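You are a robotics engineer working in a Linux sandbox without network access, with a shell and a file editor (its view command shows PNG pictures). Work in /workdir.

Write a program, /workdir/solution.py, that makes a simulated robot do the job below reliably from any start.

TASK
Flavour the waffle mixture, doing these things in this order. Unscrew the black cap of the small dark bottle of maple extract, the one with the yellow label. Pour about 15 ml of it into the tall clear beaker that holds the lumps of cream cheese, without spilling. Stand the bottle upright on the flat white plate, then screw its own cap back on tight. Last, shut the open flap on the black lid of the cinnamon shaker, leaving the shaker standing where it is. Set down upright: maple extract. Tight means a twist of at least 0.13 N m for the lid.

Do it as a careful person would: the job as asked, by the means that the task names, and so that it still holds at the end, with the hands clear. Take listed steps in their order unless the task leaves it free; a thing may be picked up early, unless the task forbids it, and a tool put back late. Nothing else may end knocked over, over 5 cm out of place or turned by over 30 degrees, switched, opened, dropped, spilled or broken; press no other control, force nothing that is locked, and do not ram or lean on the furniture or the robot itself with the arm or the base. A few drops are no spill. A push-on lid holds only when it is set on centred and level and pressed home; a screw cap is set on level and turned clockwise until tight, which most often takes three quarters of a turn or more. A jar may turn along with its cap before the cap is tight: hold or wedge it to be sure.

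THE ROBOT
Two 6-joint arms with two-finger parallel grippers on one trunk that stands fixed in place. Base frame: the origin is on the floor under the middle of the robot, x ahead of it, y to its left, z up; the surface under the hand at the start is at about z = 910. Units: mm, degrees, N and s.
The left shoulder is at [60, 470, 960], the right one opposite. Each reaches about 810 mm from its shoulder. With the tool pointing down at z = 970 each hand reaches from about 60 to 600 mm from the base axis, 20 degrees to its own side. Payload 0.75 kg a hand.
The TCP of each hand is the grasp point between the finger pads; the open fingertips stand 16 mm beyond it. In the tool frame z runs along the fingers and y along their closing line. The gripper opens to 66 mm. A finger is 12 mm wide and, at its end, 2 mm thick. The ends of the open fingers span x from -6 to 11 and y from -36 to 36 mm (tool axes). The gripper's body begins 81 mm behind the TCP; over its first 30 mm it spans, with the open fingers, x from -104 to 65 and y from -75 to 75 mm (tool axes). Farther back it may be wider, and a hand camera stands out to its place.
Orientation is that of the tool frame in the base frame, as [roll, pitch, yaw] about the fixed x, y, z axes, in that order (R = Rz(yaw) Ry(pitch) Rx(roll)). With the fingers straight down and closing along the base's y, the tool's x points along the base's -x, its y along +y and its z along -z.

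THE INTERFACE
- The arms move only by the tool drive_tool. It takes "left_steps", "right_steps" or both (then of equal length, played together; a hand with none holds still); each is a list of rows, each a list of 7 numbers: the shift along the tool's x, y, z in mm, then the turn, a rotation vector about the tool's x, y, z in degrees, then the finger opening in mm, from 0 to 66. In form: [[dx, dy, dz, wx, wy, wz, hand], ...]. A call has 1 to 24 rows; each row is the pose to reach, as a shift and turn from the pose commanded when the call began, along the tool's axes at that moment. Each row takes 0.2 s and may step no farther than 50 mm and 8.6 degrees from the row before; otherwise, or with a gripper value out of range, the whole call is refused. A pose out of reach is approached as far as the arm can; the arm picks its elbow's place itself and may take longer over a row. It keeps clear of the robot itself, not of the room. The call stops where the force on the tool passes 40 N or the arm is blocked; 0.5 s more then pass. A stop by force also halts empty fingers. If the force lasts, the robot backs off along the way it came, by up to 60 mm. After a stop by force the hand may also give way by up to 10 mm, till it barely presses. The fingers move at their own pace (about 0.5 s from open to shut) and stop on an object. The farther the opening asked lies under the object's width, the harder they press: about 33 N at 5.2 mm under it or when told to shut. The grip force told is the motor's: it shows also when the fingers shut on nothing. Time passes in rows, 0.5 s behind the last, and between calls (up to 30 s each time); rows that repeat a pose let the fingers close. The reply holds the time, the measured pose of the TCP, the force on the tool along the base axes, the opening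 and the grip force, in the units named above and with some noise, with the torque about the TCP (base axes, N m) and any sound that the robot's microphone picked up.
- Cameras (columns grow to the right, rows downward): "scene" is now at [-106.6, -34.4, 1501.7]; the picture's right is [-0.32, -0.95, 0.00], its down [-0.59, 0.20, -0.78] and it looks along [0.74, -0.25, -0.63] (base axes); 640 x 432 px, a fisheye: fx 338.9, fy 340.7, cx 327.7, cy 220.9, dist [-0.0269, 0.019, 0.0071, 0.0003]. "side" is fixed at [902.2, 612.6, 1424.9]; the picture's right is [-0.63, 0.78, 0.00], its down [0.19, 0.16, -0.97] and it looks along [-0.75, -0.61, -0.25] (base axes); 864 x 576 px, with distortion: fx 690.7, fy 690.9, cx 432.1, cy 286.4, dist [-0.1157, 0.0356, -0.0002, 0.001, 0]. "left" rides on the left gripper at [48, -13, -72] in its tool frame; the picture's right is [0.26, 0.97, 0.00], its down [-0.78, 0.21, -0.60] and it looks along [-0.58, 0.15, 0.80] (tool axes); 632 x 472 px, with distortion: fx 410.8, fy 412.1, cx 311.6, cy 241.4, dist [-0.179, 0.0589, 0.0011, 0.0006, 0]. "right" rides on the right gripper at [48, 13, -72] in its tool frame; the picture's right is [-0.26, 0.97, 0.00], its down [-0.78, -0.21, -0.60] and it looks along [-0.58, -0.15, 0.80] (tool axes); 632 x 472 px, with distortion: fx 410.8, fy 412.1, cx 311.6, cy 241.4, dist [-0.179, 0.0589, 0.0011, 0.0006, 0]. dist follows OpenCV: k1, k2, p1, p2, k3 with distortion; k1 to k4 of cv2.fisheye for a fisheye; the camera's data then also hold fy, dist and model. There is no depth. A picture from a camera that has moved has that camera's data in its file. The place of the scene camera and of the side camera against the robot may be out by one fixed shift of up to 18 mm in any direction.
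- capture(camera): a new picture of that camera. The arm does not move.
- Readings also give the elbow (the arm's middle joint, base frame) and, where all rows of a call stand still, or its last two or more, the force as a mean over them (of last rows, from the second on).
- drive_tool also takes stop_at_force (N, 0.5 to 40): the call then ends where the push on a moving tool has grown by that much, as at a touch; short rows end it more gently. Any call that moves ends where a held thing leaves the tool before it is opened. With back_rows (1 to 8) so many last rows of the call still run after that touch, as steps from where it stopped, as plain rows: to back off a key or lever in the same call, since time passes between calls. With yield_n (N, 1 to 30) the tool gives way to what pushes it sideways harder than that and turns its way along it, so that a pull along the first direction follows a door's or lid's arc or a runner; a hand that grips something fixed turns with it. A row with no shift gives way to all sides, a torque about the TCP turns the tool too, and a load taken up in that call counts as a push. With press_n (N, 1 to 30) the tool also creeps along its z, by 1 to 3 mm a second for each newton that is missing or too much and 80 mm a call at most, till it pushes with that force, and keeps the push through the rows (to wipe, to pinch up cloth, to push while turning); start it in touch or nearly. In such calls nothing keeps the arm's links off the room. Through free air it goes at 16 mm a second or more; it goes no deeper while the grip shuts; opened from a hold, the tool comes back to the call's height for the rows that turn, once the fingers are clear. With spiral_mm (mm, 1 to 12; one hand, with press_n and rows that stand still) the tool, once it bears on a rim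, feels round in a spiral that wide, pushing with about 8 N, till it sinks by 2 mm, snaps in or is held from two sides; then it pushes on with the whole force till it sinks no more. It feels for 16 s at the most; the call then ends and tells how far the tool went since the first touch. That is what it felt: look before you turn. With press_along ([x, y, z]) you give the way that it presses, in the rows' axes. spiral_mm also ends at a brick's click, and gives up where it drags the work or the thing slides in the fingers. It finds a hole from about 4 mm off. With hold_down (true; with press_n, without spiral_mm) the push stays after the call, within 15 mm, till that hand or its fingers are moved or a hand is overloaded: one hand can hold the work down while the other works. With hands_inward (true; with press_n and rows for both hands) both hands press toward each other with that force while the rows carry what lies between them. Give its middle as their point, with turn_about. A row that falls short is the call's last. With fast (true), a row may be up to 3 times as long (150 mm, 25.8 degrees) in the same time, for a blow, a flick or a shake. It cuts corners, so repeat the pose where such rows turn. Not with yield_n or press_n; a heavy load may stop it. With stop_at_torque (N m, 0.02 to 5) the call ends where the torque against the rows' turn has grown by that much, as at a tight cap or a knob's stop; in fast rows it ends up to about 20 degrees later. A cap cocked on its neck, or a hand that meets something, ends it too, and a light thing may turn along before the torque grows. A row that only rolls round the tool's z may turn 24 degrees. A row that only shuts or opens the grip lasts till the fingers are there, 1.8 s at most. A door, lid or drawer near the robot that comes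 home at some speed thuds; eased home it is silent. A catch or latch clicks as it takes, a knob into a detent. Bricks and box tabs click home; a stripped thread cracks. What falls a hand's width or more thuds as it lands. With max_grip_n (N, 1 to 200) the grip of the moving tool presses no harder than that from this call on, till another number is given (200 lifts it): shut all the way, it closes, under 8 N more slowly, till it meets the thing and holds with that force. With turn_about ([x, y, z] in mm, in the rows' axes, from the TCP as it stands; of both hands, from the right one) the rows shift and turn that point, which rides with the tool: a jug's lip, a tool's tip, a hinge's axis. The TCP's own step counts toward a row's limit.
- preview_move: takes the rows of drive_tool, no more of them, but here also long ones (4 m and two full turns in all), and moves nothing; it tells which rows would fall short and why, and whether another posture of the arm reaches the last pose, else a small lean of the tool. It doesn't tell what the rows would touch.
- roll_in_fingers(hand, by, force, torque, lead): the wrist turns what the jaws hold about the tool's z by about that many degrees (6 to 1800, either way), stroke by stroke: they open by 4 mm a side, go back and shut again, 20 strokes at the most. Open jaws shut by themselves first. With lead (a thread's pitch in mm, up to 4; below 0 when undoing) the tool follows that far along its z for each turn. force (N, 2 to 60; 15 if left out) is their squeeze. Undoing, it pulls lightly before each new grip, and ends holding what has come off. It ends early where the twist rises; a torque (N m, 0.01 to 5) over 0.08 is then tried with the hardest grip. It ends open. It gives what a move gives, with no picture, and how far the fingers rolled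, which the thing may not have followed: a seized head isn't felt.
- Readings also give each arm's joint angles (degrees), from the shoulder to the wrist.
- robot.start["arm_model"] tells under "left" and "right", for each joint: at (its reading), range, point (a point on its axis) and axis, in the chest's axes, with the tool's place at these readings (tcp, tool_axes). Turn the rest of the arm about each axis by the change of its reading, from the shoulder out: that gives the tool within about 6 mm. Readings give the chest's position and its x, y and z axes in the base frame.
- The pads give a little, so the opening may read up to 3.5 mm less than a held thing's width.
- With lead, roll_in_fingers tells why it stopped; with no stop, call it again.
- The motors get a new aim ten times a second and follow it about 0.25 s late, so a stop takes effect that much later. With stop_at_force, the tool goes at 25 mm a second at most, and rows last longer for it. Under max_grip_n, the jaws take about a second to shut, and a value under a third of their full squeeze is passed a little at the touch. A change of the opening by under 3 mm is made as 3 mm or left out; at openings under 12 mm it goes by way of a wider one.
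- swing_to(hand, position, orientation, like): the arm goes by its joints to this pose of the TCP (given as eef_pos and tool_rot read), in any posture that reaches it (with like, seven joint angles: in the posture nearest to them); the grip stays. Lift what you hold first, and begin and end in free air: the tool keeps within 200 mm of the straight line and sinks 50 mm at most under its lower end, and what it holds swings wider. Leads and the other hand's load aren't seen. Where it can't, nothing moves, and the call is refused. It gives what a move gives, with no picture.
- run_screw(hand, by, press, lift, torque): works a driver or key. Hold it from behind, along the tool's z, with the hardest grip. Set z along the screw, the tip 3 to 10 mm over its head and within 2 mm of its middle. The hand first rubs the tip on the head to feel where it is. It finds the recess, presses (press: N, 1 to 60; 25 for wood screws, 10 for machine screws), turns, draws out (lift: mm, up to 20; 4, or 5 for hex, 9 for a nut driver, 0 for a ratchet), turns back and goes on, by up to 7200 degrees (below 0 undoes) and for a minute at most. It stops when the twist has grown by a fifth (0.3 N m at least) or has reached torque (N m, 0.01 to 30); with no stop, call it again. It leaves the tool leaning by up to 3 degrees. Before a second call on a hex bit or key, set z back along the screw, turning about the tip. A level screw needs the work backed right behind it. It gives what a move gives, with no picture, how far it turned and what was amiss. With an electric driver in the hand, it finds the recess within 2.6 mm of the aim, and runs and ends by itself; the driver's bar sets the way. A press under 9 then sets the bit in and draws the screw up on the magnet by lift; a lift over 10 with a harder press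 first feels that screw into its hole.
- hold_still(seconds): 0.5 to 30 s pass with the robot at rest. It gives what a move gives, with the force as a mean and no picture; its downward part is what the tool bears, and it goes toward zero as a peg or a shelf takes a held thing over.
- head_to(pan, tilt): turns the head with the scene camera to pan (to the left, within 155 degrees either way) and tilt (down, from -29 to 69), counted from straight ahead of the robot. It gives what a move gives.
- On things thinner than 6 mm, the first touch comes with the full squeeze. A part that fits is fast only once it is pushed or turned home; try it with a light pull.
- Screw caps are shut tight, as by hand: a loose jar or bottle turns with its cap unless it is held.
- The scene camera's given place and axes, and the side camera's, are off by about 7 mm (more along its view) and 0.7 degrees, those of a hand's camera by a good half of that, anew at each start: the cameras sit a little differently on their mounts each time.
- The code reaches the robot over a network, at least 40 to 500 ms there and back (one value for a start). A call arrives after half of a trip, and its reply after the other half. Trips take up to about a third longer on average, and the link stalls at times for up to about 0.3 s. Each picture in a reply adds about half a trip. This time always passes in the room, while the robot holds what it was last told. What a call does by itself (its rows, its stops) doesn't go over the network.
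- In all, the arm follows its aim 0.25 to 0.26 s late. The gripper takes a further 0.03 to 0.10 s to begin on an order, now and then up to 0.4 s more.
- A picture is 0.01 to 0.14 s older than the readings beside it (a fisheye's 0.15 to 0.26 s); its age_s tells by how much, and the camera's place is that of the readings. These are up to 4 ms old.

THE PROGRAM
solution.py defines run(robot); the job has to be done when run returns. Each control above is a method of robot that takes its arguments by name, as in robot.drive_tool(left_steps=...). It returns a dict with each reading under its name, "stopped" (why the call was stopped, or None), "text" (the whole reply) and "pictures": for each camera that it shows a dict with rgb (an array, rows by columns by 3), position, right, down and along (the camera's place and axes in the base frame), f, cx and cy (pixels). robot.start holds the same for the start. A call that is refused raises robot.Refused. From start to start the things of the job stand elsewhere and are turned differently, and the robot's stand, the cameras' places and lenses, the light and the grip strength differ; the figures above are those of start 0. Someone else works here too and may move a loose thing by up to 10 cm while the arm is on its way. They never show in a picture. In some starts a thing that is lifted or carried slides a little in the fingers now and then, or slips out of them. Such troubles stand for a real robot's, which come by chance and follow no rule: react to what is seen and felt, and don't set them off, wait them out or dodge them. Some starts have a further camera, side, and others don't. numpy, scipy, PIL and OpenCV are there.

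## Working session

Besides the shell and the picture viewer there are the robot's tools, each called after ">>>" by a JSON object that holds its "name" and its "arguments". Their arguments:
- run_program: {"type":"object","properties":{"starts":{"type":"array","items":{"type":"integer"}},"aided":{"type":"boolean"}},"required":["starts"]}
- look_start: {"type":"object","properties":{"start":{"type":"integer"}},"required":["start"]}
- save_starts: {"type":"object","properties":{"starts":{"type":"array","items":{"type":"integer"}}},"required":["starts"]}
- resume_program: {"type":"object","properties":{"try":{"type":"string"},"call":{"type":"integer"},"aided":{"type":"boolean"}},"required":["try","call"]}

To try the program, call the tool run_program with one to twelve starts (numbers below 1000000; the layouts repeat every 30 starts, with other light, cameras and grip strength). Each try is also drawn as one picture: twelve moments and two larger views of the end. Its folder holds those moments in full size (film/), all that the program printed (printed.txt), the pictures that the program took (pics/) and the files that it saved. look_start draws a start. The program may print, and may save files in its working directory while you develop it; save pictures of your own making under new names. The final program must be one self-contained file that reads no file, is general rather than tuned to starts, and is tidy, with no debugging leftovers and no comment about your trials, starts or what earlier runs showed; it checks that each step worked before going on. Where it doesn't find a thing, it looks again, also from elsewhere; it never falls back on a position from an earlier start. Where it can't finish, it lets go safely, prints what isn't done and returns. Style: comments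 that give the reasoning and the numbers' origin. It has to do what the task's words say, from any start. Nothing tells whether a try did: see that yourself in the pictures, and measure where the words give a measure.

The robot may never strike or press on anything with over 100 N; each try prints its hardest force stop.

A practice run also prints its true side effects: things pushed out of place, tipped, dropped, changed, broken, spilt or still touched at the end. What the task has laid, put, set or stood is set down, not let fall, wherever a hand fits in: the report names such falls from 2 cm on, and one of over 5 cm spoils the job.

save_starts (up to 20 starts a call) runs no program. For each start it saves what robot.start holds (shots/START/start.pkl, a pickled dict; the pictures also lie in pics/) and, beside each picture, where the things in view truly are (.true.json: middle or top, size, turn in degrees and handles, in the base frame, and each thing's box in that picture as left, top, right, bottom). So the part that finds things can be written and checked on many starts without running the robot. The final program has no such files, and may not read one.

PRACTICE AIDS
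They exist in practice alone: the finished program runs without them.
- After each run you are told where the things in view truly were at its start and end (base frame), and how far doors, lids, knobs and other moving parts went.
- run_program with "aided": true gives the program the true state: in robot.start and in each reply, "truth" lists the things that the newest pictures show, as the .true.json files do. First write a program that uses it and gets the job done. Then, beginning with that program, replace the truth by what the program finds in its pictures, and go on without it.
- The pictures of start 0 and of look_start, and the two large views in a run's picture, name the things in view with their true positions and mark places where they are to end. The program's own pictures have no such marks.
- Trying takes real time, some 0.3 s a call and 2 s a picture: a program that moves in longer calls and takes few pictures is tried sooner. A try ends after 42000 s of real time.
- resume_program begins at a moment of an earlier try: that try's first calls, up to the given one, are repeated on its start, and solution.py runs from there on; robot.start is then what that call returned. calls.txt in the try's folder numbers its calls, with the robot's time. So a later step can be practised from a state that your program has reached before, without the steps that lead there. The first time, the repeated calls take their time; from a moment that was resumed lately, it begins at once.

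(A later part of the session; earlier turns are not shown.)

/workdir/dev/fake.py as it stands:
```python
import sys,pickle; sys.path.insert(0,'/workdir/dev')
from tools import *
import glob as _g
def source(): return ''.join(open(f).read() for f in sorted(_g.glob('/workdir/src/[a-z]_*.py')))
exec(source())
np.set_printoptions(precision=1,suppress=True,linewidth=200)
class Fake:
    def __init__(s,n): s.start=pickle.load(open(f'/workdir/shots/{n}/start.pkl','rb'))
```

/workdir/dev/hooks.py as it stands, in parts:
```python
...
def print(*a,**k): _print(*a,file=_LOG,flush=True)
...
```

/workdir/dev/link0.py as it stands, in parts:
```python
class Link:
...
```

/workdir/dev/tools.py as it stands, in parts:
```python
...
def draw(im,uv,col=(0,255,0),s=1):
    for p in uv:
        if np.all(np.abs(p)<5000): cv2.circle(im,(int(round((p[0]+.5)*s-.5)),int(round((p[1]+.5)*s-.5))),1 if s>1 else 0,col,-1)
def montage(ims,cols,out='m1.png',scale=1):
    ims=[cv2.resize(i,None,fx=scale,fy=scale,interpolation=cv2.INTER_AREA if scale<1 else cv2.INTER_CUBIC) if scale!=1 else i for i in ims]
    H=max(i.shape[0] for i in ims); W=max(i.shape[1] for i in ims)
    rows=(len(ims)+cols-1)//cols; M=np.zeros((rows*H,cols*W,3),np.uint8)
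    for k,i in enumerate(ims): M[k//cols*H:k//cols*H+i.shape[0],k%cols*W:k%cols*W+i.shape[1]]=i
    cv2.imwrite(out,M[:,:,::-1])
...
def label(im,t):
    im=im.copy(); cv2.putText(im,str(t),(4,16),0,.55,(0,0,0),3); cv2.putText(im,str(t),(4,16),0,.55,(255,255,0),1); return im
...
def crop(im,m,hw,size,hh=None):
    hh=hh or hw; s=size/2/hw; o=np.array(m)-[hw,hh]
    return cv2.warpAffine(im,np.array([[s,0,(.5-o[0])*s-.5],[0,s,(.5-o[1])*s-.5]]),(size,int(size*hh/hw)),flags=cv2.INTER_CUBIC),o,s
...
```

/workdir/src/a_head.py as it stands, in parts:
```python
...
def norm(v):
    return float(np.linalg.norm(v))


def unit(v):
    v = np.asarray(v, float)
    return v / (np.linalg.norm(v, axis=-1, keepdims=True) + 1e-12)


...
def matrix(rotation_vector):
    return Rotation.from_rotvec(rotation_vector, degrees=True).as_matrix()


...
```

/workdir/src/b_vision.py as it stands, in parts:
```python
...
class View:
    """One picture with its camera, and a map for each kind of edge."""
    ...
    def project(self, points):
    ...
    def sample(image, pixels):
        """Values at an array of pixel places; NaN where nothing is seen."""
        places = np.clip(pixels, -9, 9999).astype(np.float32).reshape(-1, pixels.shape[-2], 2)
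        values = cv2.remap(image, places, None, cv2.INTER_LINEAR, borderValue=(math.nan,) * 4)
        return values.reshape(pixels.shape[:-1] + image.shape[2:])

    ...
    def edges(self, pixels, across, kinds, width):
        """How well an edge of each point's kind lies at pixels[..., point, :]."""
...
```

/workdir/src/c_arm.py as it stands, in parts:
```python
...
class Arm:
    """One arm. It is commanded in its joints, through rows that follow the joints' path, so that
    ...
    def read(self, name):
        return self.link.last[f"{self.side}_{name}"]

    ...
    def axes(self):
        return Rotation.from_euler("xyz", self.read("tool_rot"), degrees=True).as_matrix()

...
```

>>> {"name": "resume_program", "arguments": {"try": "021_start8", "call": 47, "aided": true}}

```text
start 8: the program ran to its end; ended at 123 s after 58 calls; force stops 0; side effects: none; picture: runs/022_start8/film.png
truly, at the start (base frame, mm): maple extract bottle middle [364.0, 30.0, 955.0], turned -102.0 degrees; mixing beaker middle [450.0, 46.0, 1005.0], turned -90.0 degrees; side plate middle [342.0, -172.0, 920.0], turned 19.0 degrees; cinnamon shaker flap middle [379.0, 180.0, 1055.0], turned to 88.0 degrees (shut 0.0, open 110.0); tongs middle [514.0, -431.0, 925.0], turned -90.0 degrees; cinnamon shaker cap middle [380.0, 180.0, 1029.0], turned -90.0 degrees; cereal bowl middle [564.0, 377.0, 962.0], turned -90.0 degrees; cinnamon shaker middle [380.0, 180.0, 972.0], turned -90.0 degrees; stick blender middle [575.0, -341.0, 940.0], turned -90.0 degrees; blender button middle [575.0, -232.0, 969.0], slid to -0.0 (shut 0.0, open 3.0); paper towel middle [640.0, -638.0, 911.0], its own corners [[503.0, -568.0, 911.0], [508.0, -718.0, 911.0], [777.0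, -708.0, 911.0], [772.0, -558.0, 911.0]], 100% lying open
truly, at the end (base frame, mm): maple extract bottle middle [369.0, -195.0, 962.0], turned -77.0 degrees; mixing beaker middle [450.0, 46.0, 1005.0], turned -90.0 degrees; side plate middle [342.0, -172.0, 920.0], turned 19.0 degrees; cinnamon shaker flap middle [379.0, 180.0, 1055.0], turned to 88.0 degrees (shut 0.0, open 110.0); lid middle [369.0, -195.0, 1002.0], turned -77.0 degrees; blender button middle [575.0, -232.0, 969.0], slid to -0.0 (shut 0.0, open 3.0); stick blender middle [575.0, -341.0, 940.0], turned -90.0 degrees; cream cheese slice middle [436.0, 46.0, 971.0]; sweetener bottle cap middle [518.0, -15.0, 917.0], turned -90.0 degrees; cream cheese lump middle [450.0, 50.0, 939.0]; tongs middle [514.0, -431.0, 925.0], turned -90.0 degrees; cinnamon shaker cap middle [380.0, 180.0, 1029.0], turned -90.0 degrees; left gadget drawer middle [447.0, -293.0, 758.0], slid to 0.0 (shut 0.0, open 360.0); cereal bowl middle [564.0, 377.0, 962.0], turned -90.0 degrees; blender cord middle [695.0, -213.0, 931.0]; cinnamon shaker middle [380.0, 180.0, 972.0], turned -90.0 degrees
truly, parts that move: cinnamon shaker flap turns from 0 (shut) to 110 (open) degrees: 88 at the start, 88 to 88 on the way, 88 at the end; blender button slides from 0 (shut) to 3 (open) mm: -0 at the start, -0 to -0 on the way, -0 at the end; cutlery drawer slides from 0 (shut) to 360 (open) mm: 0 at the start, 0 to 0 on the way, 0 at the end; right gadget drawer slides from 0 (shut) to 360 (open) mm: 0 at the start, 0 to 0 on the way, 0 at the end; left gadget drawer slides from 0 (shut) to 360 (open) mm: 0 at the start, 0 to 0 on the way, 0 at the end
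```

```bash
cd /workdir; grep -v '  find' runs/022*/log.txt; grep '  find' runs/022*/log.txt | cut -c1-40 | tr -d '\n' | sed 's/find ([0-9]*, .right.) CAPPED//g' | cut -c1-600
```

```text
   fingers 66 55 right [ 365.7 -182.6 1027. ] q [43.3 11.7 81.1 -0.2 87.  -0. ] lead [-0.2 -2.  -0.   0.5 -0.2 -0.1] gap 66.0 F [-0.2, -0.4, -8.2] T -0.04
maple  [369.0, -195.0, 962.0] y-77.0 t0 | lid [369.0, -195.0, 1002.0] y-77.0 t0 | rel 0
       first top [ 366.8 -186.4 1010.2] lean [ 2.5 -4.3] in tool [ 1.9 -3.7 49.8] [ 0.8 -5. ] q [43.3 11.7 74.9 -0.1 93.2  0. ]
maple  [369.0, -195.0, 962.0] y-77.0 t0 | lid [369.0, -195.0, 1002.0] y-77.0 t0 | rel 0
       roll 0 top [ 367.  -186.2 1009.4] lean [ 2.6 -4.5] in tool [ 2.2 -3.8 53. ] [ 0.7 -5.1] q [43.3 11.6 74.5 -0.  93.4  0. ]
       roll 80 top [ 361.5 -196.8 1009.2] lean [ 3.2 -4.6] in tool [ -5.2 -14.6  54.2] [-5.4 -1.5] q [43.3 11.7 74.2  0.  93.7 79.4]
       roll 160 top [ 350.3 -193.  1009.1] lean [ 3.3 -5.3] in tool [-16.9  -9.3  54.4] [-2.9  5.4] q [ 43.2  11.7  74.1   0.1  93.7 159.7]
       roll 80 top [ 361.3 -196.7 1009.2] lean [ 3.2 -4.7] in tool [ -5.2 -15.1  54. ] [-5.4 -1.3] q [43.2 11.7 74.2  0.1 93.6 80.4]
       roll 0 top [ 366.8 -186.4 1009.3] lean [ 2.7 -4.5] in tool [ 3.2 -3.3 53.9] [ 0.4 -5.1] q [43.2 11.7 74.2 -0.  93.5  1. ]
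       roll -80 top [ 357.8 -179.2 1009.9] lean [ 2.2 -5.1] in tool [-6.8  6.8 53.4] [5.3 0.3] q [ 43.2  11.8  74.1   0.   93.5 -79.3]
       roll -160 top [ 348.9 -187.1 1009. ] lean [ 3.  -5.5] in tool [-18.8  -1.   54.1] [1.1 5.8] q [  43.2   11.8   74.     0.2   93.5 -159.2]
       roll -80 top [ 357.5 -179.7 1010.1] lean [ 2.2 -5.2] in tool [-6.9  7.  52.9] [5.5 0.5] q [ 43.2  11.8  74.1  -0.   93.6 -80. ]
       roll 0 top [ 366.7 -186.2 1009.5] lean [ 2.6 -4.4] in tool [ 3.1 -3.4 53.3] [ 0.8 -4.9] q [43.2 11.9 74.1  0.1 93.7 -0.6]
       joint 0 +1 top [ 366.8 -186.1 1009.5] lean [ 2.7 -4.5] in tool [ 3.1 -4.8 53.4] [ 0.8 -5.1] q [43.4 11.9 74.   0.  93.7 -0. ]
       joint 0 -1 top [ 366.6 -186.2 1009.7] lean [ 2.5 -4.5] in tool [ 3.5 -1.2 53.3] [ 0.8 -5. ] q [42.9 11.9 73.9 -0.  93.7  0.1]
       joint 1 +1 top [ 367.8 -187.3 1009.3] lean [ 2.6 -4.3] in tool [ 5.2 -4.3 39.2] [ 2.7 -4.8] q [43.1 13.9 74.   0.1 93.7  0. ]
       joint 1 -1 top [ 366.7 -186.2 1009.8] lean [ 2.6 -4.4] in tool [ 4.  -3.5 55.4] [ 0.2 -5. ] q [43.3 11.6 73.9 -0.  93.6  0.2]
       joint 2 +1 top [ 367.  -186.4 1009.7] lean [ 2.5 -4.5] in tool [ 1.7 -3.8 53.1] [ 0.9 -4.9] q [43.2 11.7 74.3  0.1 93.7  0.1]
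       joint 2 -1 top [ 366.7 -186.1 1009.8] lean [ 2.5 -4.5] in tool [ 3.7 -3.6 55.7] [ 0.4 -4.9] q [43.2 11.7 73.8  0.1 93.7  0.2]
       joint 3 +1 top [ 366.9 -186.2 1009.7] lean [ 2.6 -4.4] in tool [ 3.4 -5.2 54.8] [ 0.4 -4.6] q [43.2 11.7 74.   0.4 93.7  0.1]
       joint 3 -1 top [ 366.8 -186.4 1009.4] lean [ 2.7 -4.6] in tool [ 2.9 -1.8 54.9] [ 0.7 -5.6] q [43.2 11.8 74.  -0.4 93.8  0.3]
       joint 4 +1 top [ 366.8 -186.2 1009.6] lean [ 2.5 -4.4] in tool [-0.2 -3.7 54.4] [ 1.4 -4.8] q [43.2 11.8 74.   0.1 94.5  0.2]
       joint 4 -1 top [ 366.8 -186.2 1009.6] lean [ 2.6 -4.5] in tool [ 5.5 -3.6 54.4] [ 0.2 -4.9] q [43.2 11.8 73.9  0.1 93.3  0.2]
maple  [369.0, -195.0, 962.0] y-77.0 t0 | lid [369.0, -195.0, 1002.0] y-77.0 t0 | rel 0
== x1 call 105 t 123.0 real 102 maple  [369.0, -195.0, 962.0] y-77.0 t0 | lid [369.0, -195.0, 1002.0] y-77.0 t0 | rel 0
    0.40 [ 362.    0.40 [ 362.    0.56 [ 356.    0.60 [ 345.    0.56 [ 356.    0.39 [ 362.    0.36 [ 354.    0.54 [ 344.    0.35 [ 353.    0.39 [ 362.    0.40 [ 362.    0.38 [ 362.    0.39 [ 363.    0.39 [ 362.    0.39 [ 363.    0.39 [ 362.    0.39 [ 362.    0.38 [ 362.    0.40 [ 362    0.40 [ 362
```

```bash
cd /workdir; cat > dev/t12.py <<'E'
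exec(open('/workdir/dev/fake.py').read())
ims=[]
for s in (5,8,11):
  for side in ('right','left'):
    r=Fake(s); a=Arm(Link(r),side); c=r.start['pictures'][side]; v=View(c)
    im=np.asarray(c['rgb']).copy()
    P=np.array([[x,sy*33,z] for sy in (-1,1) for x in (-6,6) for z in np.arange(-20,17,4)])
    draw(im,v.project(a.tcp+P@a.axes.T),(0,255,0),1.001)
    ims.append(label(im,f'{s} {side}'))
    print(s,side,(v.eye-a.tcp)@a.axes,v.focal,c['cx'],c['cy'])
montage(ims,2,'/workdir/m1.png')
E
python3 dev/t12.py
```

```text
5 right [ 48.9  13.4 -71.7] 410.8 311.6 241.4
5 left [ 47.6 -12.7 -72.4] 410.8 311.6 241.4
8 right [ 49.1  11.8 -71.1] 410.8 311.6 241.4
8 left [ 48.4 -12.6 -72.4] 410.8 311.6 241.4
11 right [ 48.9  11.8 -71.8] 410.8 311.6 241.4
11 left [ 48.2 -12.4 -72.7] 410.8 311.6 241.4
```

View /workdir/m1.png

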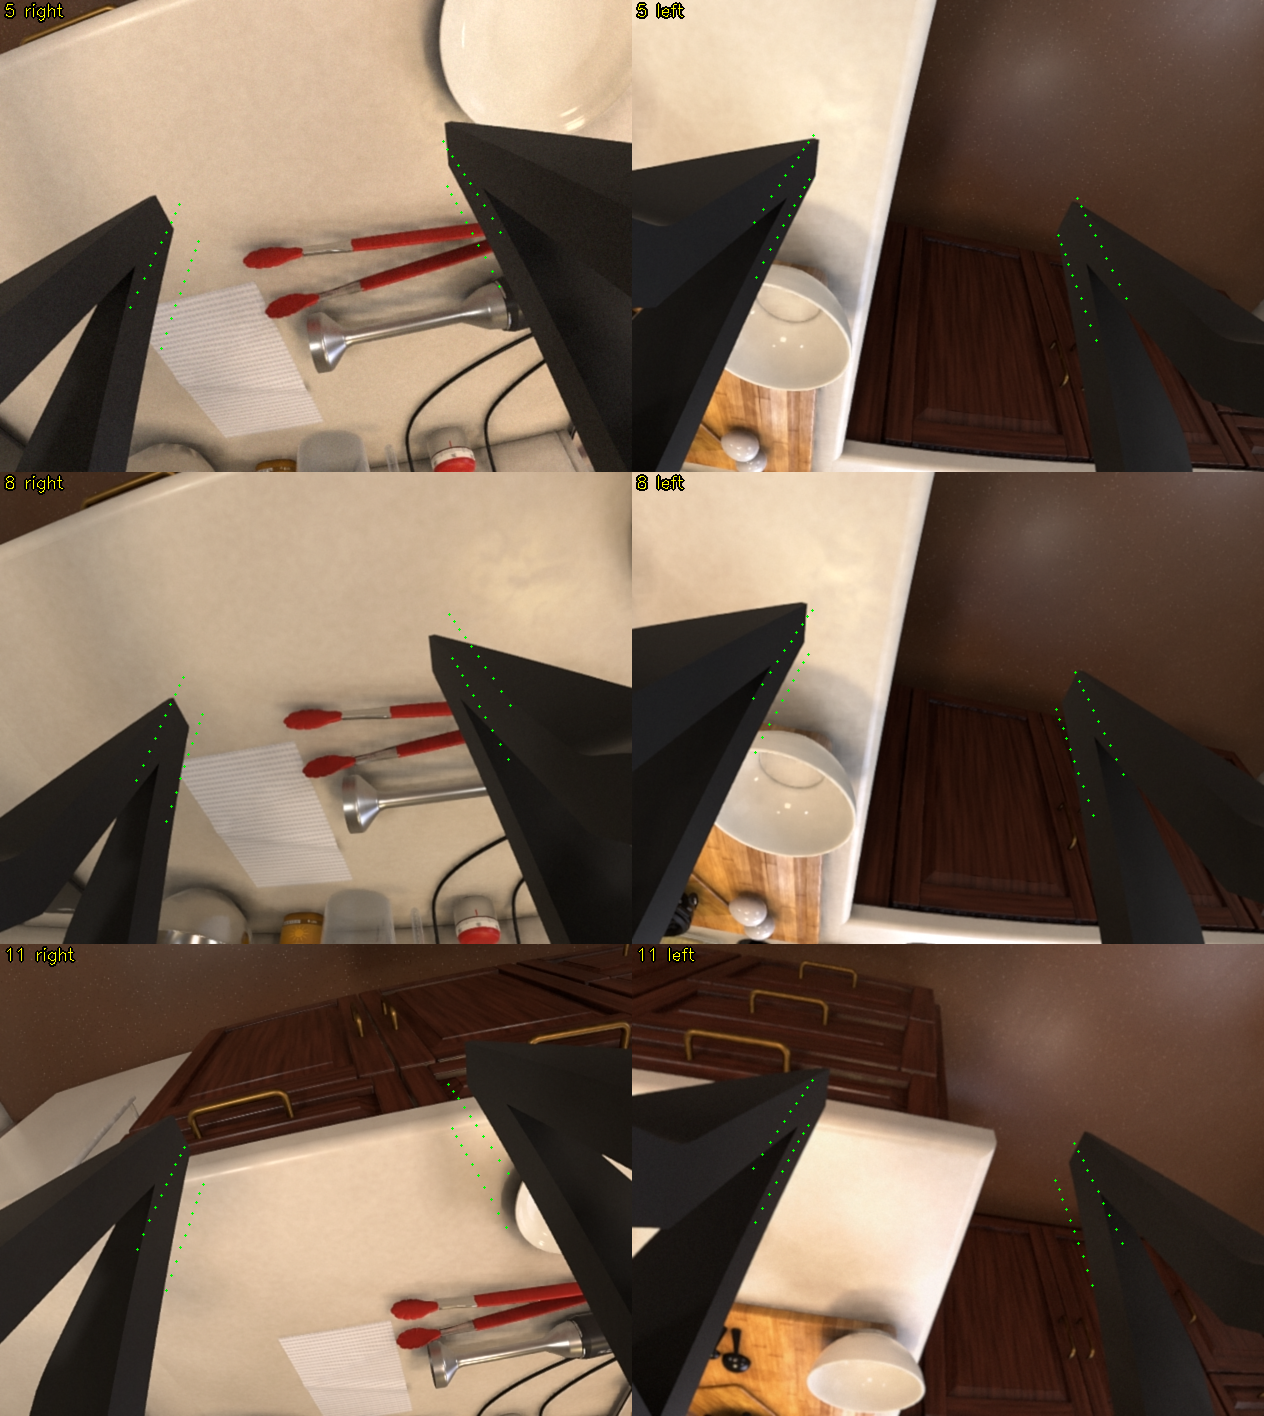

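```bash
cd /workdir; cat > dev/t13.py <<'E'
exec(open('/workdir/dev/fake.py').read())
from scipy.optimize import least_squares
def model(g,gap=66):
    w0,w1,w2,t0,t1,w3=g; P=[];N=[]
    for s in (-1,1):
        for b in np.arange(2,40,1.5): P.append([-w0-w1*b,s*gap/2,16-b]); N.append([-1,0,0])
        for x in np.arange(-3,3.1,.5): P.append([x,s*gap/2,16]); N.append([0,0,1])
        for b in np.arange(2,35,1.5): P.append([w3+w2*b,s*(gap/2+t0+t1*b),16-b]); N.append([0,s,0])
    return np.array(P),np.array(N,float)
def normals(v,W,Nw):
    uv=v.project(W); t=np.gradient(uv,axis=0)
    j=np.linalg.norm(np.diff(uv,axis=0),axis=1)
    # one-sided differences inside each line
    segs=np.cumsum([0,26,13,22,26,13,22]); n=np.zeros_like(uv)
    for a,b in zip(segs,segs[1:]):
        t=unit(np.gradient(uv[a:b],axis=0)); n[a:b]=np.c_[t[:,1],-t[:,0]]
    o=v.project(W+.1*Nw)-uv
    return uv,n*np.sign((n*o).sum(1))[:,None]
g=np.array([4.7,.08,.1,2,.4,4.7]); D=[]
for s in range(20):
  for side in ('right','left'):
    r=Fake(s); a=Arm(Link(r),side); v=View(r.start['pictures'][side]); P,N=model(g)
    uv,n=normals(v,a.tcp+P@a.axes.T,N@a.axes.T); d=np.zeros(3)
    for step,k in ((1.5,9),(.4,4)):
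        G=d+step*np.array(list(itertools.product(range(-k,k+1),repeat=3)))
        st=v.edges(v.project(a.tcp+(P+G[:,None])@a.axes.T),n[None],np.zeros(len(P),int),3*step+1)
        sc=np.nan_to_num(st).clip(-.5,1).mean(1); d=G[sc.argmax()]
    D.append([s,side,a,v,d,sc.max()])
print([(x[0],x[1][0],round(float(x[5]),2)) for x in D])
D=[x for x in D if x[5]>.62]; rot=np.zeros((len(D),3))
for span in (8,5,3,2):
    obs=[]
    for i,(s,side,a,v,d,_) in enumerate(D):
        P,N=model(g); uv,n=normals(v,a.tcp+(P@matrix(rot[i]).T+d)@a.axes.T,N@a.axes.T); off=np.arange(-span,span+.01,.1)
        im=-v.light
        st=np.nan_to_num(v.sample(im,uv+(off[:,None,None]-.7)*n)-v.sample(im,uv+(off[:,None,None]+.7)*n)); k=st.argmax(0)
        obs.append((uv+off[k][:,None]*n,n,(st.max(0)>.15)*1.))
    def res(x):
        g=x[:6]; X=x[6:].reshape(-1,6); P,N=model(g); R=[]
        for (s,side,a,v,d,_),(e,n,w),p in zip(D,obs,X): R+=[w*((v.project(a.tcp+(P@matrix(p[3:]).T+p[:3])@a.axes.T)-e)*n).sum(1),p[3:]/.4*.5,p[:3]/4*.5]
        return np.concatenate(R)
    r=least_squares(res,np.r_[g,np.c_[[x[4] for x in D],rot].ravel()],loss='soft_l1',max_nfev=8); g=r.x[:6]; X=r.x[6:].reshape(-1,6); rot=X[:,3:]
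    for x,p in zip(D,X): x[4]=p[:3]
    print(np.round(g,3).tolist(),'%.2f'%np.sqrt((r.fun**2).mean()))
for x,p in zip(D,X): print(x[0],x[1],p)
print(X.mean(0),X.std(0))
E
python3 dev/t13.py
```

```text
[(0, 'r', 0.4), (0, 'l', 0.39), (1, 'r', 0.55), (1, 'l', 0.26), (2, 'r', 0.4), (2, 'l', 0.4), (3, 'r', 0.42), (3, 'l', 0.32), (4, 'r', 0.45), (4, 'l', 0.39), (5, 'r', 0.35), (5, 'l', 0.4), (6, 'r', 0.38), (6, 'l', 0.37), (7, 'r', 0.46), (7, 'l', 0.32), (8, 'r', 0.45), (8, 'l', 0.39), (9, 'r', 0.46), (9, 'l', 0.39), (10, 'r', 0.4), (10, 'l', 0.31), (11, 'r', 0.27), (11, 'l', 0.3), (12, 'r', 0.52), (12, 'l', 0.45), (13, 'r', 0.37), (13, 'l', 0.42), (14, 'r', 0.51), (14, 'l', 0.31), (15, 'r', 0.47), (15, 'l', 0.3), (16, 'r', 0.52), (16, 'l', 0.36), (17, 'r', 0.51), (17, 'l', 0.44), (18, 'r', 0.45), (18, 'l', 0.32), (19, 'r', 0.49), (19, 'l', 0.38)]Traceback (most recent call last):
  File "/workdir/dev/t13.py", line 42, in <module>
    r=least_squares(res,np.r_[g,np.c_[[x[4] for x in D],rot].ravel()],loss='soft_l1',max_nfev=8); g=r.x[:6]; X=r.x[6:].reshape(-1,6); rot=X[:,3:]
    return func(*args, **kwargs)
    vector_fun = VectorFunction(
        fun_wrapped,
    ...<6 lines>...
        workers=workers
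    )
    self._update_fun()
    ~~~~~~~~~~~~~~~~^^
    self.f = self.fun_wrapped(xp_copy(self.x))
             ~~~~~~~~~~~~~~~~^^^^^^^^^^^^^^^^^
    return np.atleast_1d(self.fun(x))
                         ~~~~~~~~^^^
    return self.f(x, *self.args, **self.kwargs)
           ~~~~~~^^^^^^^^^^^^^^^^^^^^^^^^^^^^^^
  File "/workdir/dev/t13.py", line 41, in res
    return np.concatenate(R)
           ~~~~~~~~~~~~~~^^^
ValueError: need at least one array to concatenate
```

```bash
cd /workdir; cat > dev/t14.py <<'E'
exec(open('/workdir/dev/fake.py').read())
from scipy.optimize import least_squares
r=Fake(8); a=Arm(Link(r),'right'); c=r.start['pictures']['right']; v=View(c)
im=((np.asarray(c['rgb'])/255.)**.5*255).astype(np.uint8)
montage([crop(im,(150,290),110,550)[0],crop(im,(490,230),110,550)[0]],2,'/workdir/m1.png')
K=np.array([[c['f'],0,c['cx']],[0,c['fy'],c['cy']],[0,0,1.]]); eye=(v.eye-a.tcp)@a.axes+[8.3,3.8,0]
def ray(p): return np.r_[cv2.undistortPoints(np.array([[p]],float),K,np.array(c['dist']))[0,0],1]@v.axes@a.axes
m=(v.light<.35).astype(np.uint8); m=cv2.morphologyEx(m,cv2.MORPH_OPEN,np.ones((3,3)))
for ct in cv2.findContours(m,cv2.RETR_EXTERNAL,cv2.CHAIN_APPROX_NONE)[0]:
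    if cv2.contourArea(ct)>5000:
        for p in cv2.approxPolyDP(ct,1.2,True)[:,0]:
            if 150<p[1]<400:
                d=ray(p); y=33*np.sign(p[0]-310); print(p,eye+d*(y-eye[1])/d[1])
E
python3 dev/t14.py
```

```text
[173 227] [ 10.5 -33.   12.8]
[167 228] [ 12.2 -33.   10. ]
[  0 346] [ 30.1 -33.  -41.2]
[165 394] [ -6.7 -33.  -24.3]
[172 346] [ -4.2 -33.  -13.5]
[187 261] [  0.8 -33.   10.7]
[187 253] [  1.9 -33.   12.7]
[431 164] [ 7.3 33.  20.1]
[430 171] [ 4.1 33.  22.5]
[433 198] [-4.2 33.  22.4]
[447 229] [-4.5 33.   8.4]
[445 231] [-6.9 33.  10.9]
[391 235] [-210.9   33.   283.3]
[391 239] [-228.6   33.   299.5]
[393 242] [-208.7   33.   268. ]
[450 239] [-5.7 33.   6. ]
[454 243] [-4.  33.   2.2]
[459 257] [-5.  33.  -1.7]
[457 259] [-7.2 33.   0.3]
[395 274] [-342.6   33.   365.8]
[397 280] [-326.1   33.   335.5]
[403 282] [-215.3   33.   213.7]
[430 275] [-51.4  33.   43.4]
[464 269] [-5.3 33.  -5.5]
[468 273] [-3.7 33.  -8.5]
[483 311] [ -4.8  33.  -18.4]
[487 315] [ -3.3  33.  -20.7]
[487 320] [ -4.7  33.  -20.8]
[492 327] [ -3.4  33.  -23.6]
[506 361] [ -3.7  33.  -30.9]
[505 364] [ -4.9  33.  -30.7]
[481 376] [-27.   33.  -18.2]
[460 390] [-65.8  33.    2.5]
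[458 395] [-73.9  33.    5.6]
[473 384] [-39.9  33.  -12. ]
[507 366] [ -4.3  33.  -31.5]
[511 372] [ -3.4  33.  -33.3]
[631 216] [ 38.8  33.  -50.1]
[438 164] [11.4 33.  11.9]
```

View /workdir/m1.png

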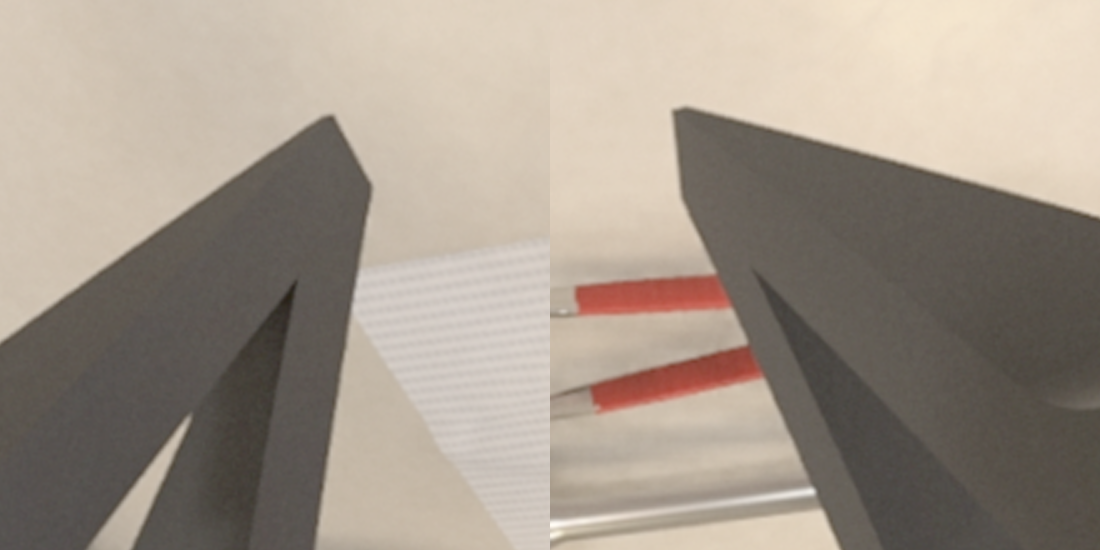

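```bash
cd /workdir; cat >> dev/t14.py <<'E'
print()
eye=np.array([52.9,16.85,-70.3])
def dist(p,A,B):
    d=unit(ray(p)); n=unit(np.cross(d,np.array(B)-A)); return (np.array(A)-eye)@n
def res(g):
    w0,w1,w2,t0,t1,w3=g; R=[]
    for s,far,out in ((-1,[(187,257),(165,394)],[(167,228),(0,346)]),(1,[(433,198),(511,372)],[(438,164),(631,216)])):
        R+=[dist(p,[-w0,s*33,16],[-w0-w1*40,s*33,-24]) for p in far]+[dist(p,[w3,s*(33+t0),16],[w3+40*w2,s*(33+t0+40*t1),-24]) for p in out]
    return R
r=least_squares(res,[4.4,.1,.1,2,.4,4.4]); print(np.round(r.x,3).tolist(),r.fun)
E
G=$(python3 dev/t14.py | tail -1); echo $G; G=${G%%]*}]; sed -i "s/g=np.array(\[4.7,.08,.1,2,.4,4.7\])/g=np.array($G)/" dev/t13.py; python3 dev/t13.py
```

```text
[4.657, 0.157, 0.175, 4.09, 0.504, 3.974] [-0.1 1.2 -0. 0. 0.1 2.3 -0. 0. ]
[(0, 'r', 0.72), (0, 'l', 0.52), (1, 'r', 0.74), (1, 'l', 0.28), (2, 'r', 0.72), (2, 'l', 0.49), (3, 'r', 0.76), (3, 'l', 0.58), (4, 'r', 0.83), (4, 'l', 0.54), (5, 'r', 0.65), (5, 'l', 0.51), (6, 'r', 0.74), (6, 'l', 0.55), (7, 'r', 0.68), (7, 'l', 0.5), (8, 'r', 0.73), (8, 'l', 0.47), (9, 'r', 0.76), (9, 'l', 0.48), (10, 'r', 0.75), (10, 'l', 0.58), (11, 'r', 0.46), (11, 'l', 0.31), (12, 'r', 0.85), (12, 'l', 0.54), (13, 'r', 0.78), (13, 'l', 0.5), (14, 'r', 0.83), (14, 'l', 0.58), (15, 'r', 0.85), (15, 'l', 0.55), (16, 'r', 0.76), (16, 'l', 0.59), (17, 'r', 0.77), (17, 'l', 0.56), (18, 'r', 0.65), (18, 'l', 0.51), (19, 'r', 0.74), (19, 'l', 0.61)]
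[4.9, 0.174, 0.228, 3.89, 0.351, 4.061] 1.44
[4.736, 0.188, 0.289, 1.621, 0.154, 4.821] 0.77
[3.671, 0.167, 0.264, 1.066, 0.23, 6.463] 0.33
[1.24, 0.168, 0.261, 0.923, 0.239, 8.933] 0.30
0 right [ 3.3 -1.1 -2.6  2.2  0.5  0.7]
1 right [-0.5 -3.7  4.6  2.4  0.1  0.9]
2 right [-5.5  0.1 -1.2  2.1 -1.   0.9]
3 right [ 3.3  3.5 -1.1  1.5  0.3  0.5]
4 right [-2.1  1.5  4.5  1.6 -0.   0.6]
5 right [ 4.5  0.1 -6.5  1.9  0.1  0.6]
6 right [0.4 1.6 1.4 1.5 0.2 0.7]
7 right [-0.7 -0.3 -6.1  2.2 -0.3  0.8]
8 right [-7.5 -4.1  0.5  2.8 -1.1  1. ]
9 right [-1.1  0.3  1.9  2.  -0.2  0.8]
10 right [ 3.6  3.4 -6.8  1.   0.5  0.5]
12 right [-3.2  2.3  0.5  1.6 -0.4  0.6]
13 right [ 5.8  3.1 -0.9  1.5  0.7  0.2]
14 right [1.6 2.  0.2 1.5 0.1 0.3]
15 right [-0.1  1.2  4.1  1.6  0.4  0.4]
16 right [-6.2 -2.7  4.   2.3 -0.8  0.7]
17 right [ 1.5  0.5 -0.3  1.8  0.1  0.5]
18 right [ 6.3 -0.7 -6.1  2.2  0.6  0.6]
19 right [-2.1 -1.6  4.4  1.8 -0.   0.9]
[ 0.1  0.3 -0.3  1.9 -0.   0.6] [3.8 2.2 3.8 0.4 0.5 0.2]
```

```bash
cd /workdir; python3 - <<'E'
s=open('dev/t13.py').read()
a=s.index('def model'); b=s.index('def normals')
s=s[:a]+'''def model(g,gap=66):
    P=[];N=[]
    for s,h in ((-1,g[:9]),(1,g[9:])):
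        w0,w1,w2,t0,t1,w3,z0,z1,y1=h
        for b in np.arange(2,40,1.5): P.append([-w0-w1*b,s*(gap/2+y1*b),16-b]); N.append([-1,0,0])
        for x in np.arange(-3,3.1,.5): P.append([x+3.8,s*gap/2,z0+z1*x]); N.append([0,0,1])
        for b in np.arange(2,35,1.5): P.append([w3+w2*b,s*(gap/2+t0+t1*b),16-b]); N.append([0,s,0])
    return np.array(P),np.array(N,float)
'''+s[b:]
import re
s=re.sub(r"g=np.array\(\[.*?\]\)","g=np.array([1.24,0.168,0.261,0.923,0.239,8.93,15,0,0,1.24,0.168,0.261,0.923,0.239,8.93,17,0,0])",s,1)
s=s.replace('x[5]>.62','x[5]>.45').replace('g=x[:6]; X=x[6:]','g=x[:18]; X=x[18:]').replace('g=r.x[:6]; X=r.x[6:]','g=r.x[:18]; X=r.x[18:]').replace('(8,5,3,2)','(8,5,3,2,2)')
s=s.replace("for x,p in zip(D,X): print(x[0],x[1],p)","print([(x[0],x[1][0],p.round(1).tolist()) for x,p in zip(D,X) if x[0] in (5,8,11,16)]); print(np.corrcoef(X.T))")
s=s.replace("print(X.mean(0),X.std(0))","for sd in ('right','left'): Y=X[[x[1]==sd for x in D]]; print(sd,len(Y),Y.mean(0),Y.std(0))")
open('dev/t13.py','w').write(s)
E
time python3 dev/t13.py
```

```text
[(0, 'r', 0.8), (0, 'l', 0.43), (1, 'r', 0.88), (1, 'l', 0.4), (2, 'r', 0.81), (2, 'l', 0.49), (3, 'r', 0.92), (3, 'l', 0.6), (4, 'r', 0.92), (4, 'l', 0.54), (5, 'r', 0.82), (5, 'l', 0.43), (6, 'r', 0.9), (6, 'l', 0.49), (7, 'r', 0.75), (7, 'l', 0.49), (8, 'r', 0.67), (8, 'l', 0.44), (9, 'r', 0.92), (9, 'l', 0.48), (10, 'r', 0.93), (10, 'l', 0.53), (11, 'r', 0.51), (11, 'l', 0.31), (12, 'r', 0.95), (12, 'l', 0.43), (13, 'r', 0.87), (13, 'l', 0.5), (14, 'r', 0.93), (14, 'l', 0.55), (15, 'r', 0.94), (15, 'l', 0.51), (16, 'r', 0.82), (16, 'l', 0.54), (17, 'r', 0.88), (17, 'l', 0.48), (18, 'r', 0.73), (18, 'l', 0.53), (19, 'r', 0.92), (19, 'l', 0.65)]
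[0.713, 0.319, 0.218, 0.841, 0.378, 8.967, 15.351, -0.002, 0.069, 2.001, 0.404, 0.219, 0.813, 0.35, 8.913, 17.325, -0.053, 0.109] 0.87
[0.716, 0.322, 0.214, 0.841, 0.389, 8.966, 15.352, -0.002, 0.072, 2.0, 0.399, 0.228, 0.816, 0.376, 8.917, 17.323, -0.052, 0.114] 0.47
[0.399, 0.357, 0.202, 3.477, 0.434, 9.172, 16.402, -0.004, 0.096, 2.446, 0.416, 0.191, 2.078, 0.466, 9.482, 19.941, -0.026, 0.121] 0.25
[2.293, 0.361, 0.197, 2.03, 0.453, 8.223, 17.264, -0.004, 0.099, 2.289, 0.383, 0.194, 1.787, 0.458, 8.574, 17.849, -0.033, 0.11] 0.18
[-0.092, 0.359, 0.2, 2.371, 0.443, 10.165, 16.798, -0.006, 0.098, 1.83, 0.391, 0.194, 1.917, 0.46, 10.277, 20.325, -0.026, 0.113] 0.18
[(5, 'r', [3.8, -0.3, -8.8, -0.3, -0.3, 0.0]), (8, 'r', [-8.6, -4.7, -1.8, 0.2, 0.1, -0.1]), (11, 'r', [7.3, 3.4, -5.4, -0.4, 0.1, -1.0]), (16, 'r', [-7.3, -3.2, 1.9, 0.1, -0.0, -0.0]), (16, 'l', [0.3, -2.6, 4.0, 0.2, -0.5, -1.7])]
[[ 1.   0.3 -0.6 -0.2  0.2 -0.2]
 [ 0.3  1.  -0.3 -0.3  0.1  0. ]
 [-0.6 -0.3  1.   0.2 -0.1 -0.1]
 [-0.2 -0.3  0.2  1.  -0.  -0. ]
 [ 0.2  0.1 -0.1 -0.   1.   0.2]
 [-0.2  0.  -0.1 -0.   0.2  1. ]]
right 20 [-0.4  0.2 -2.7 -0.  -0.   0. ] [4.2 2.4 3.8 0.2 0.2 0.3]
left 14 [-1.1 -1.9 -1.   0.1  0.  -0.2] [4.7 2.3 3.8 0.2 0.3 0.4]<stdin>:13: DeprecationWarning: 'count' is passed as positional argument

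real	1m1.262s
user	1m2.821s
sys	0m5.911s
```

```bash
cd /workdir; python3 - <<'E'
import re
s=open('dev/t13.py').read()
s=s.replace("((-1,g[:9]),(1,g[9:]))","((-1,g),(1,g))").replace("z0,z1,y1=h","z1,y1=h; z0=16")
s=re.sub(r"g=np.array\(\[.*?\]\)","g=np.array([1.3,0.37,0.2,1.5,0.44,8.9,0,.1])",s,count=1)
s=s.replace('[:18]','[:8]').replace('[18:]','[8:]').replace('max_nfev=8','max_nfev=25,x_scale="jac"').replace('; print(np.corrcoef(X.T))','').replace('(8,5,3,2,2)','(5,3,2)').replace("print([(x[0],x[1][0],round","0 and print([(x[0],x[1][0],round")
open('dev/t13.py','w').write(s)
E
time python3 dev/t13.py
```

```text
[-0.78, 0.351, 0.205, 2.376, 0.425, 10.578, -0.007, 0.096] 0.25
[2.661, 0.35, 0.207, 2.157, 0.42, 7.21, -0.003, 0.095] 0.22
[2.28, 0.352, 0.205, 2.272, 0.427, 7.544, -0.014, 0.096] 0.18
[(5, 'r', [5.8, -0.8, -7.1, -0.2, -0.3, -0.1]), (5, 'l', [-3.5, 1.0, 1.6, -0.1, -0.4, 0.1]), (8, 'r', [-6.5, -5.1, -0.2, 0.5, -0.0, -0.1]), (8, 'l', [0.4, -0.8, -2.0, -0.1, 0.0, -0.1]), (11, 'r', [9.1, 3.1, -3.8, -0.1, 0.2, -0.5]), (16, 'r', [-5.2, -3.6, 3.5, 0.2, -0.1, -0.1]), (16, 'l', [2.5, -3.3, 6.9, -0.1, -0.8, -2.9])]
right 20 [ 1.6 -0.3 -0.8  0.1 -0.  -0.1] [4.2 2.4 3.8 0.2 0.2 0.2]
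left 18 [ 1.4 -1.4  0.3  0.  -0.  -0.2] [4.8 2.6 4.  0.2 0.3 0.7]
real	2m2.294s
user	2m9.707s
sys	0m7.387s
```

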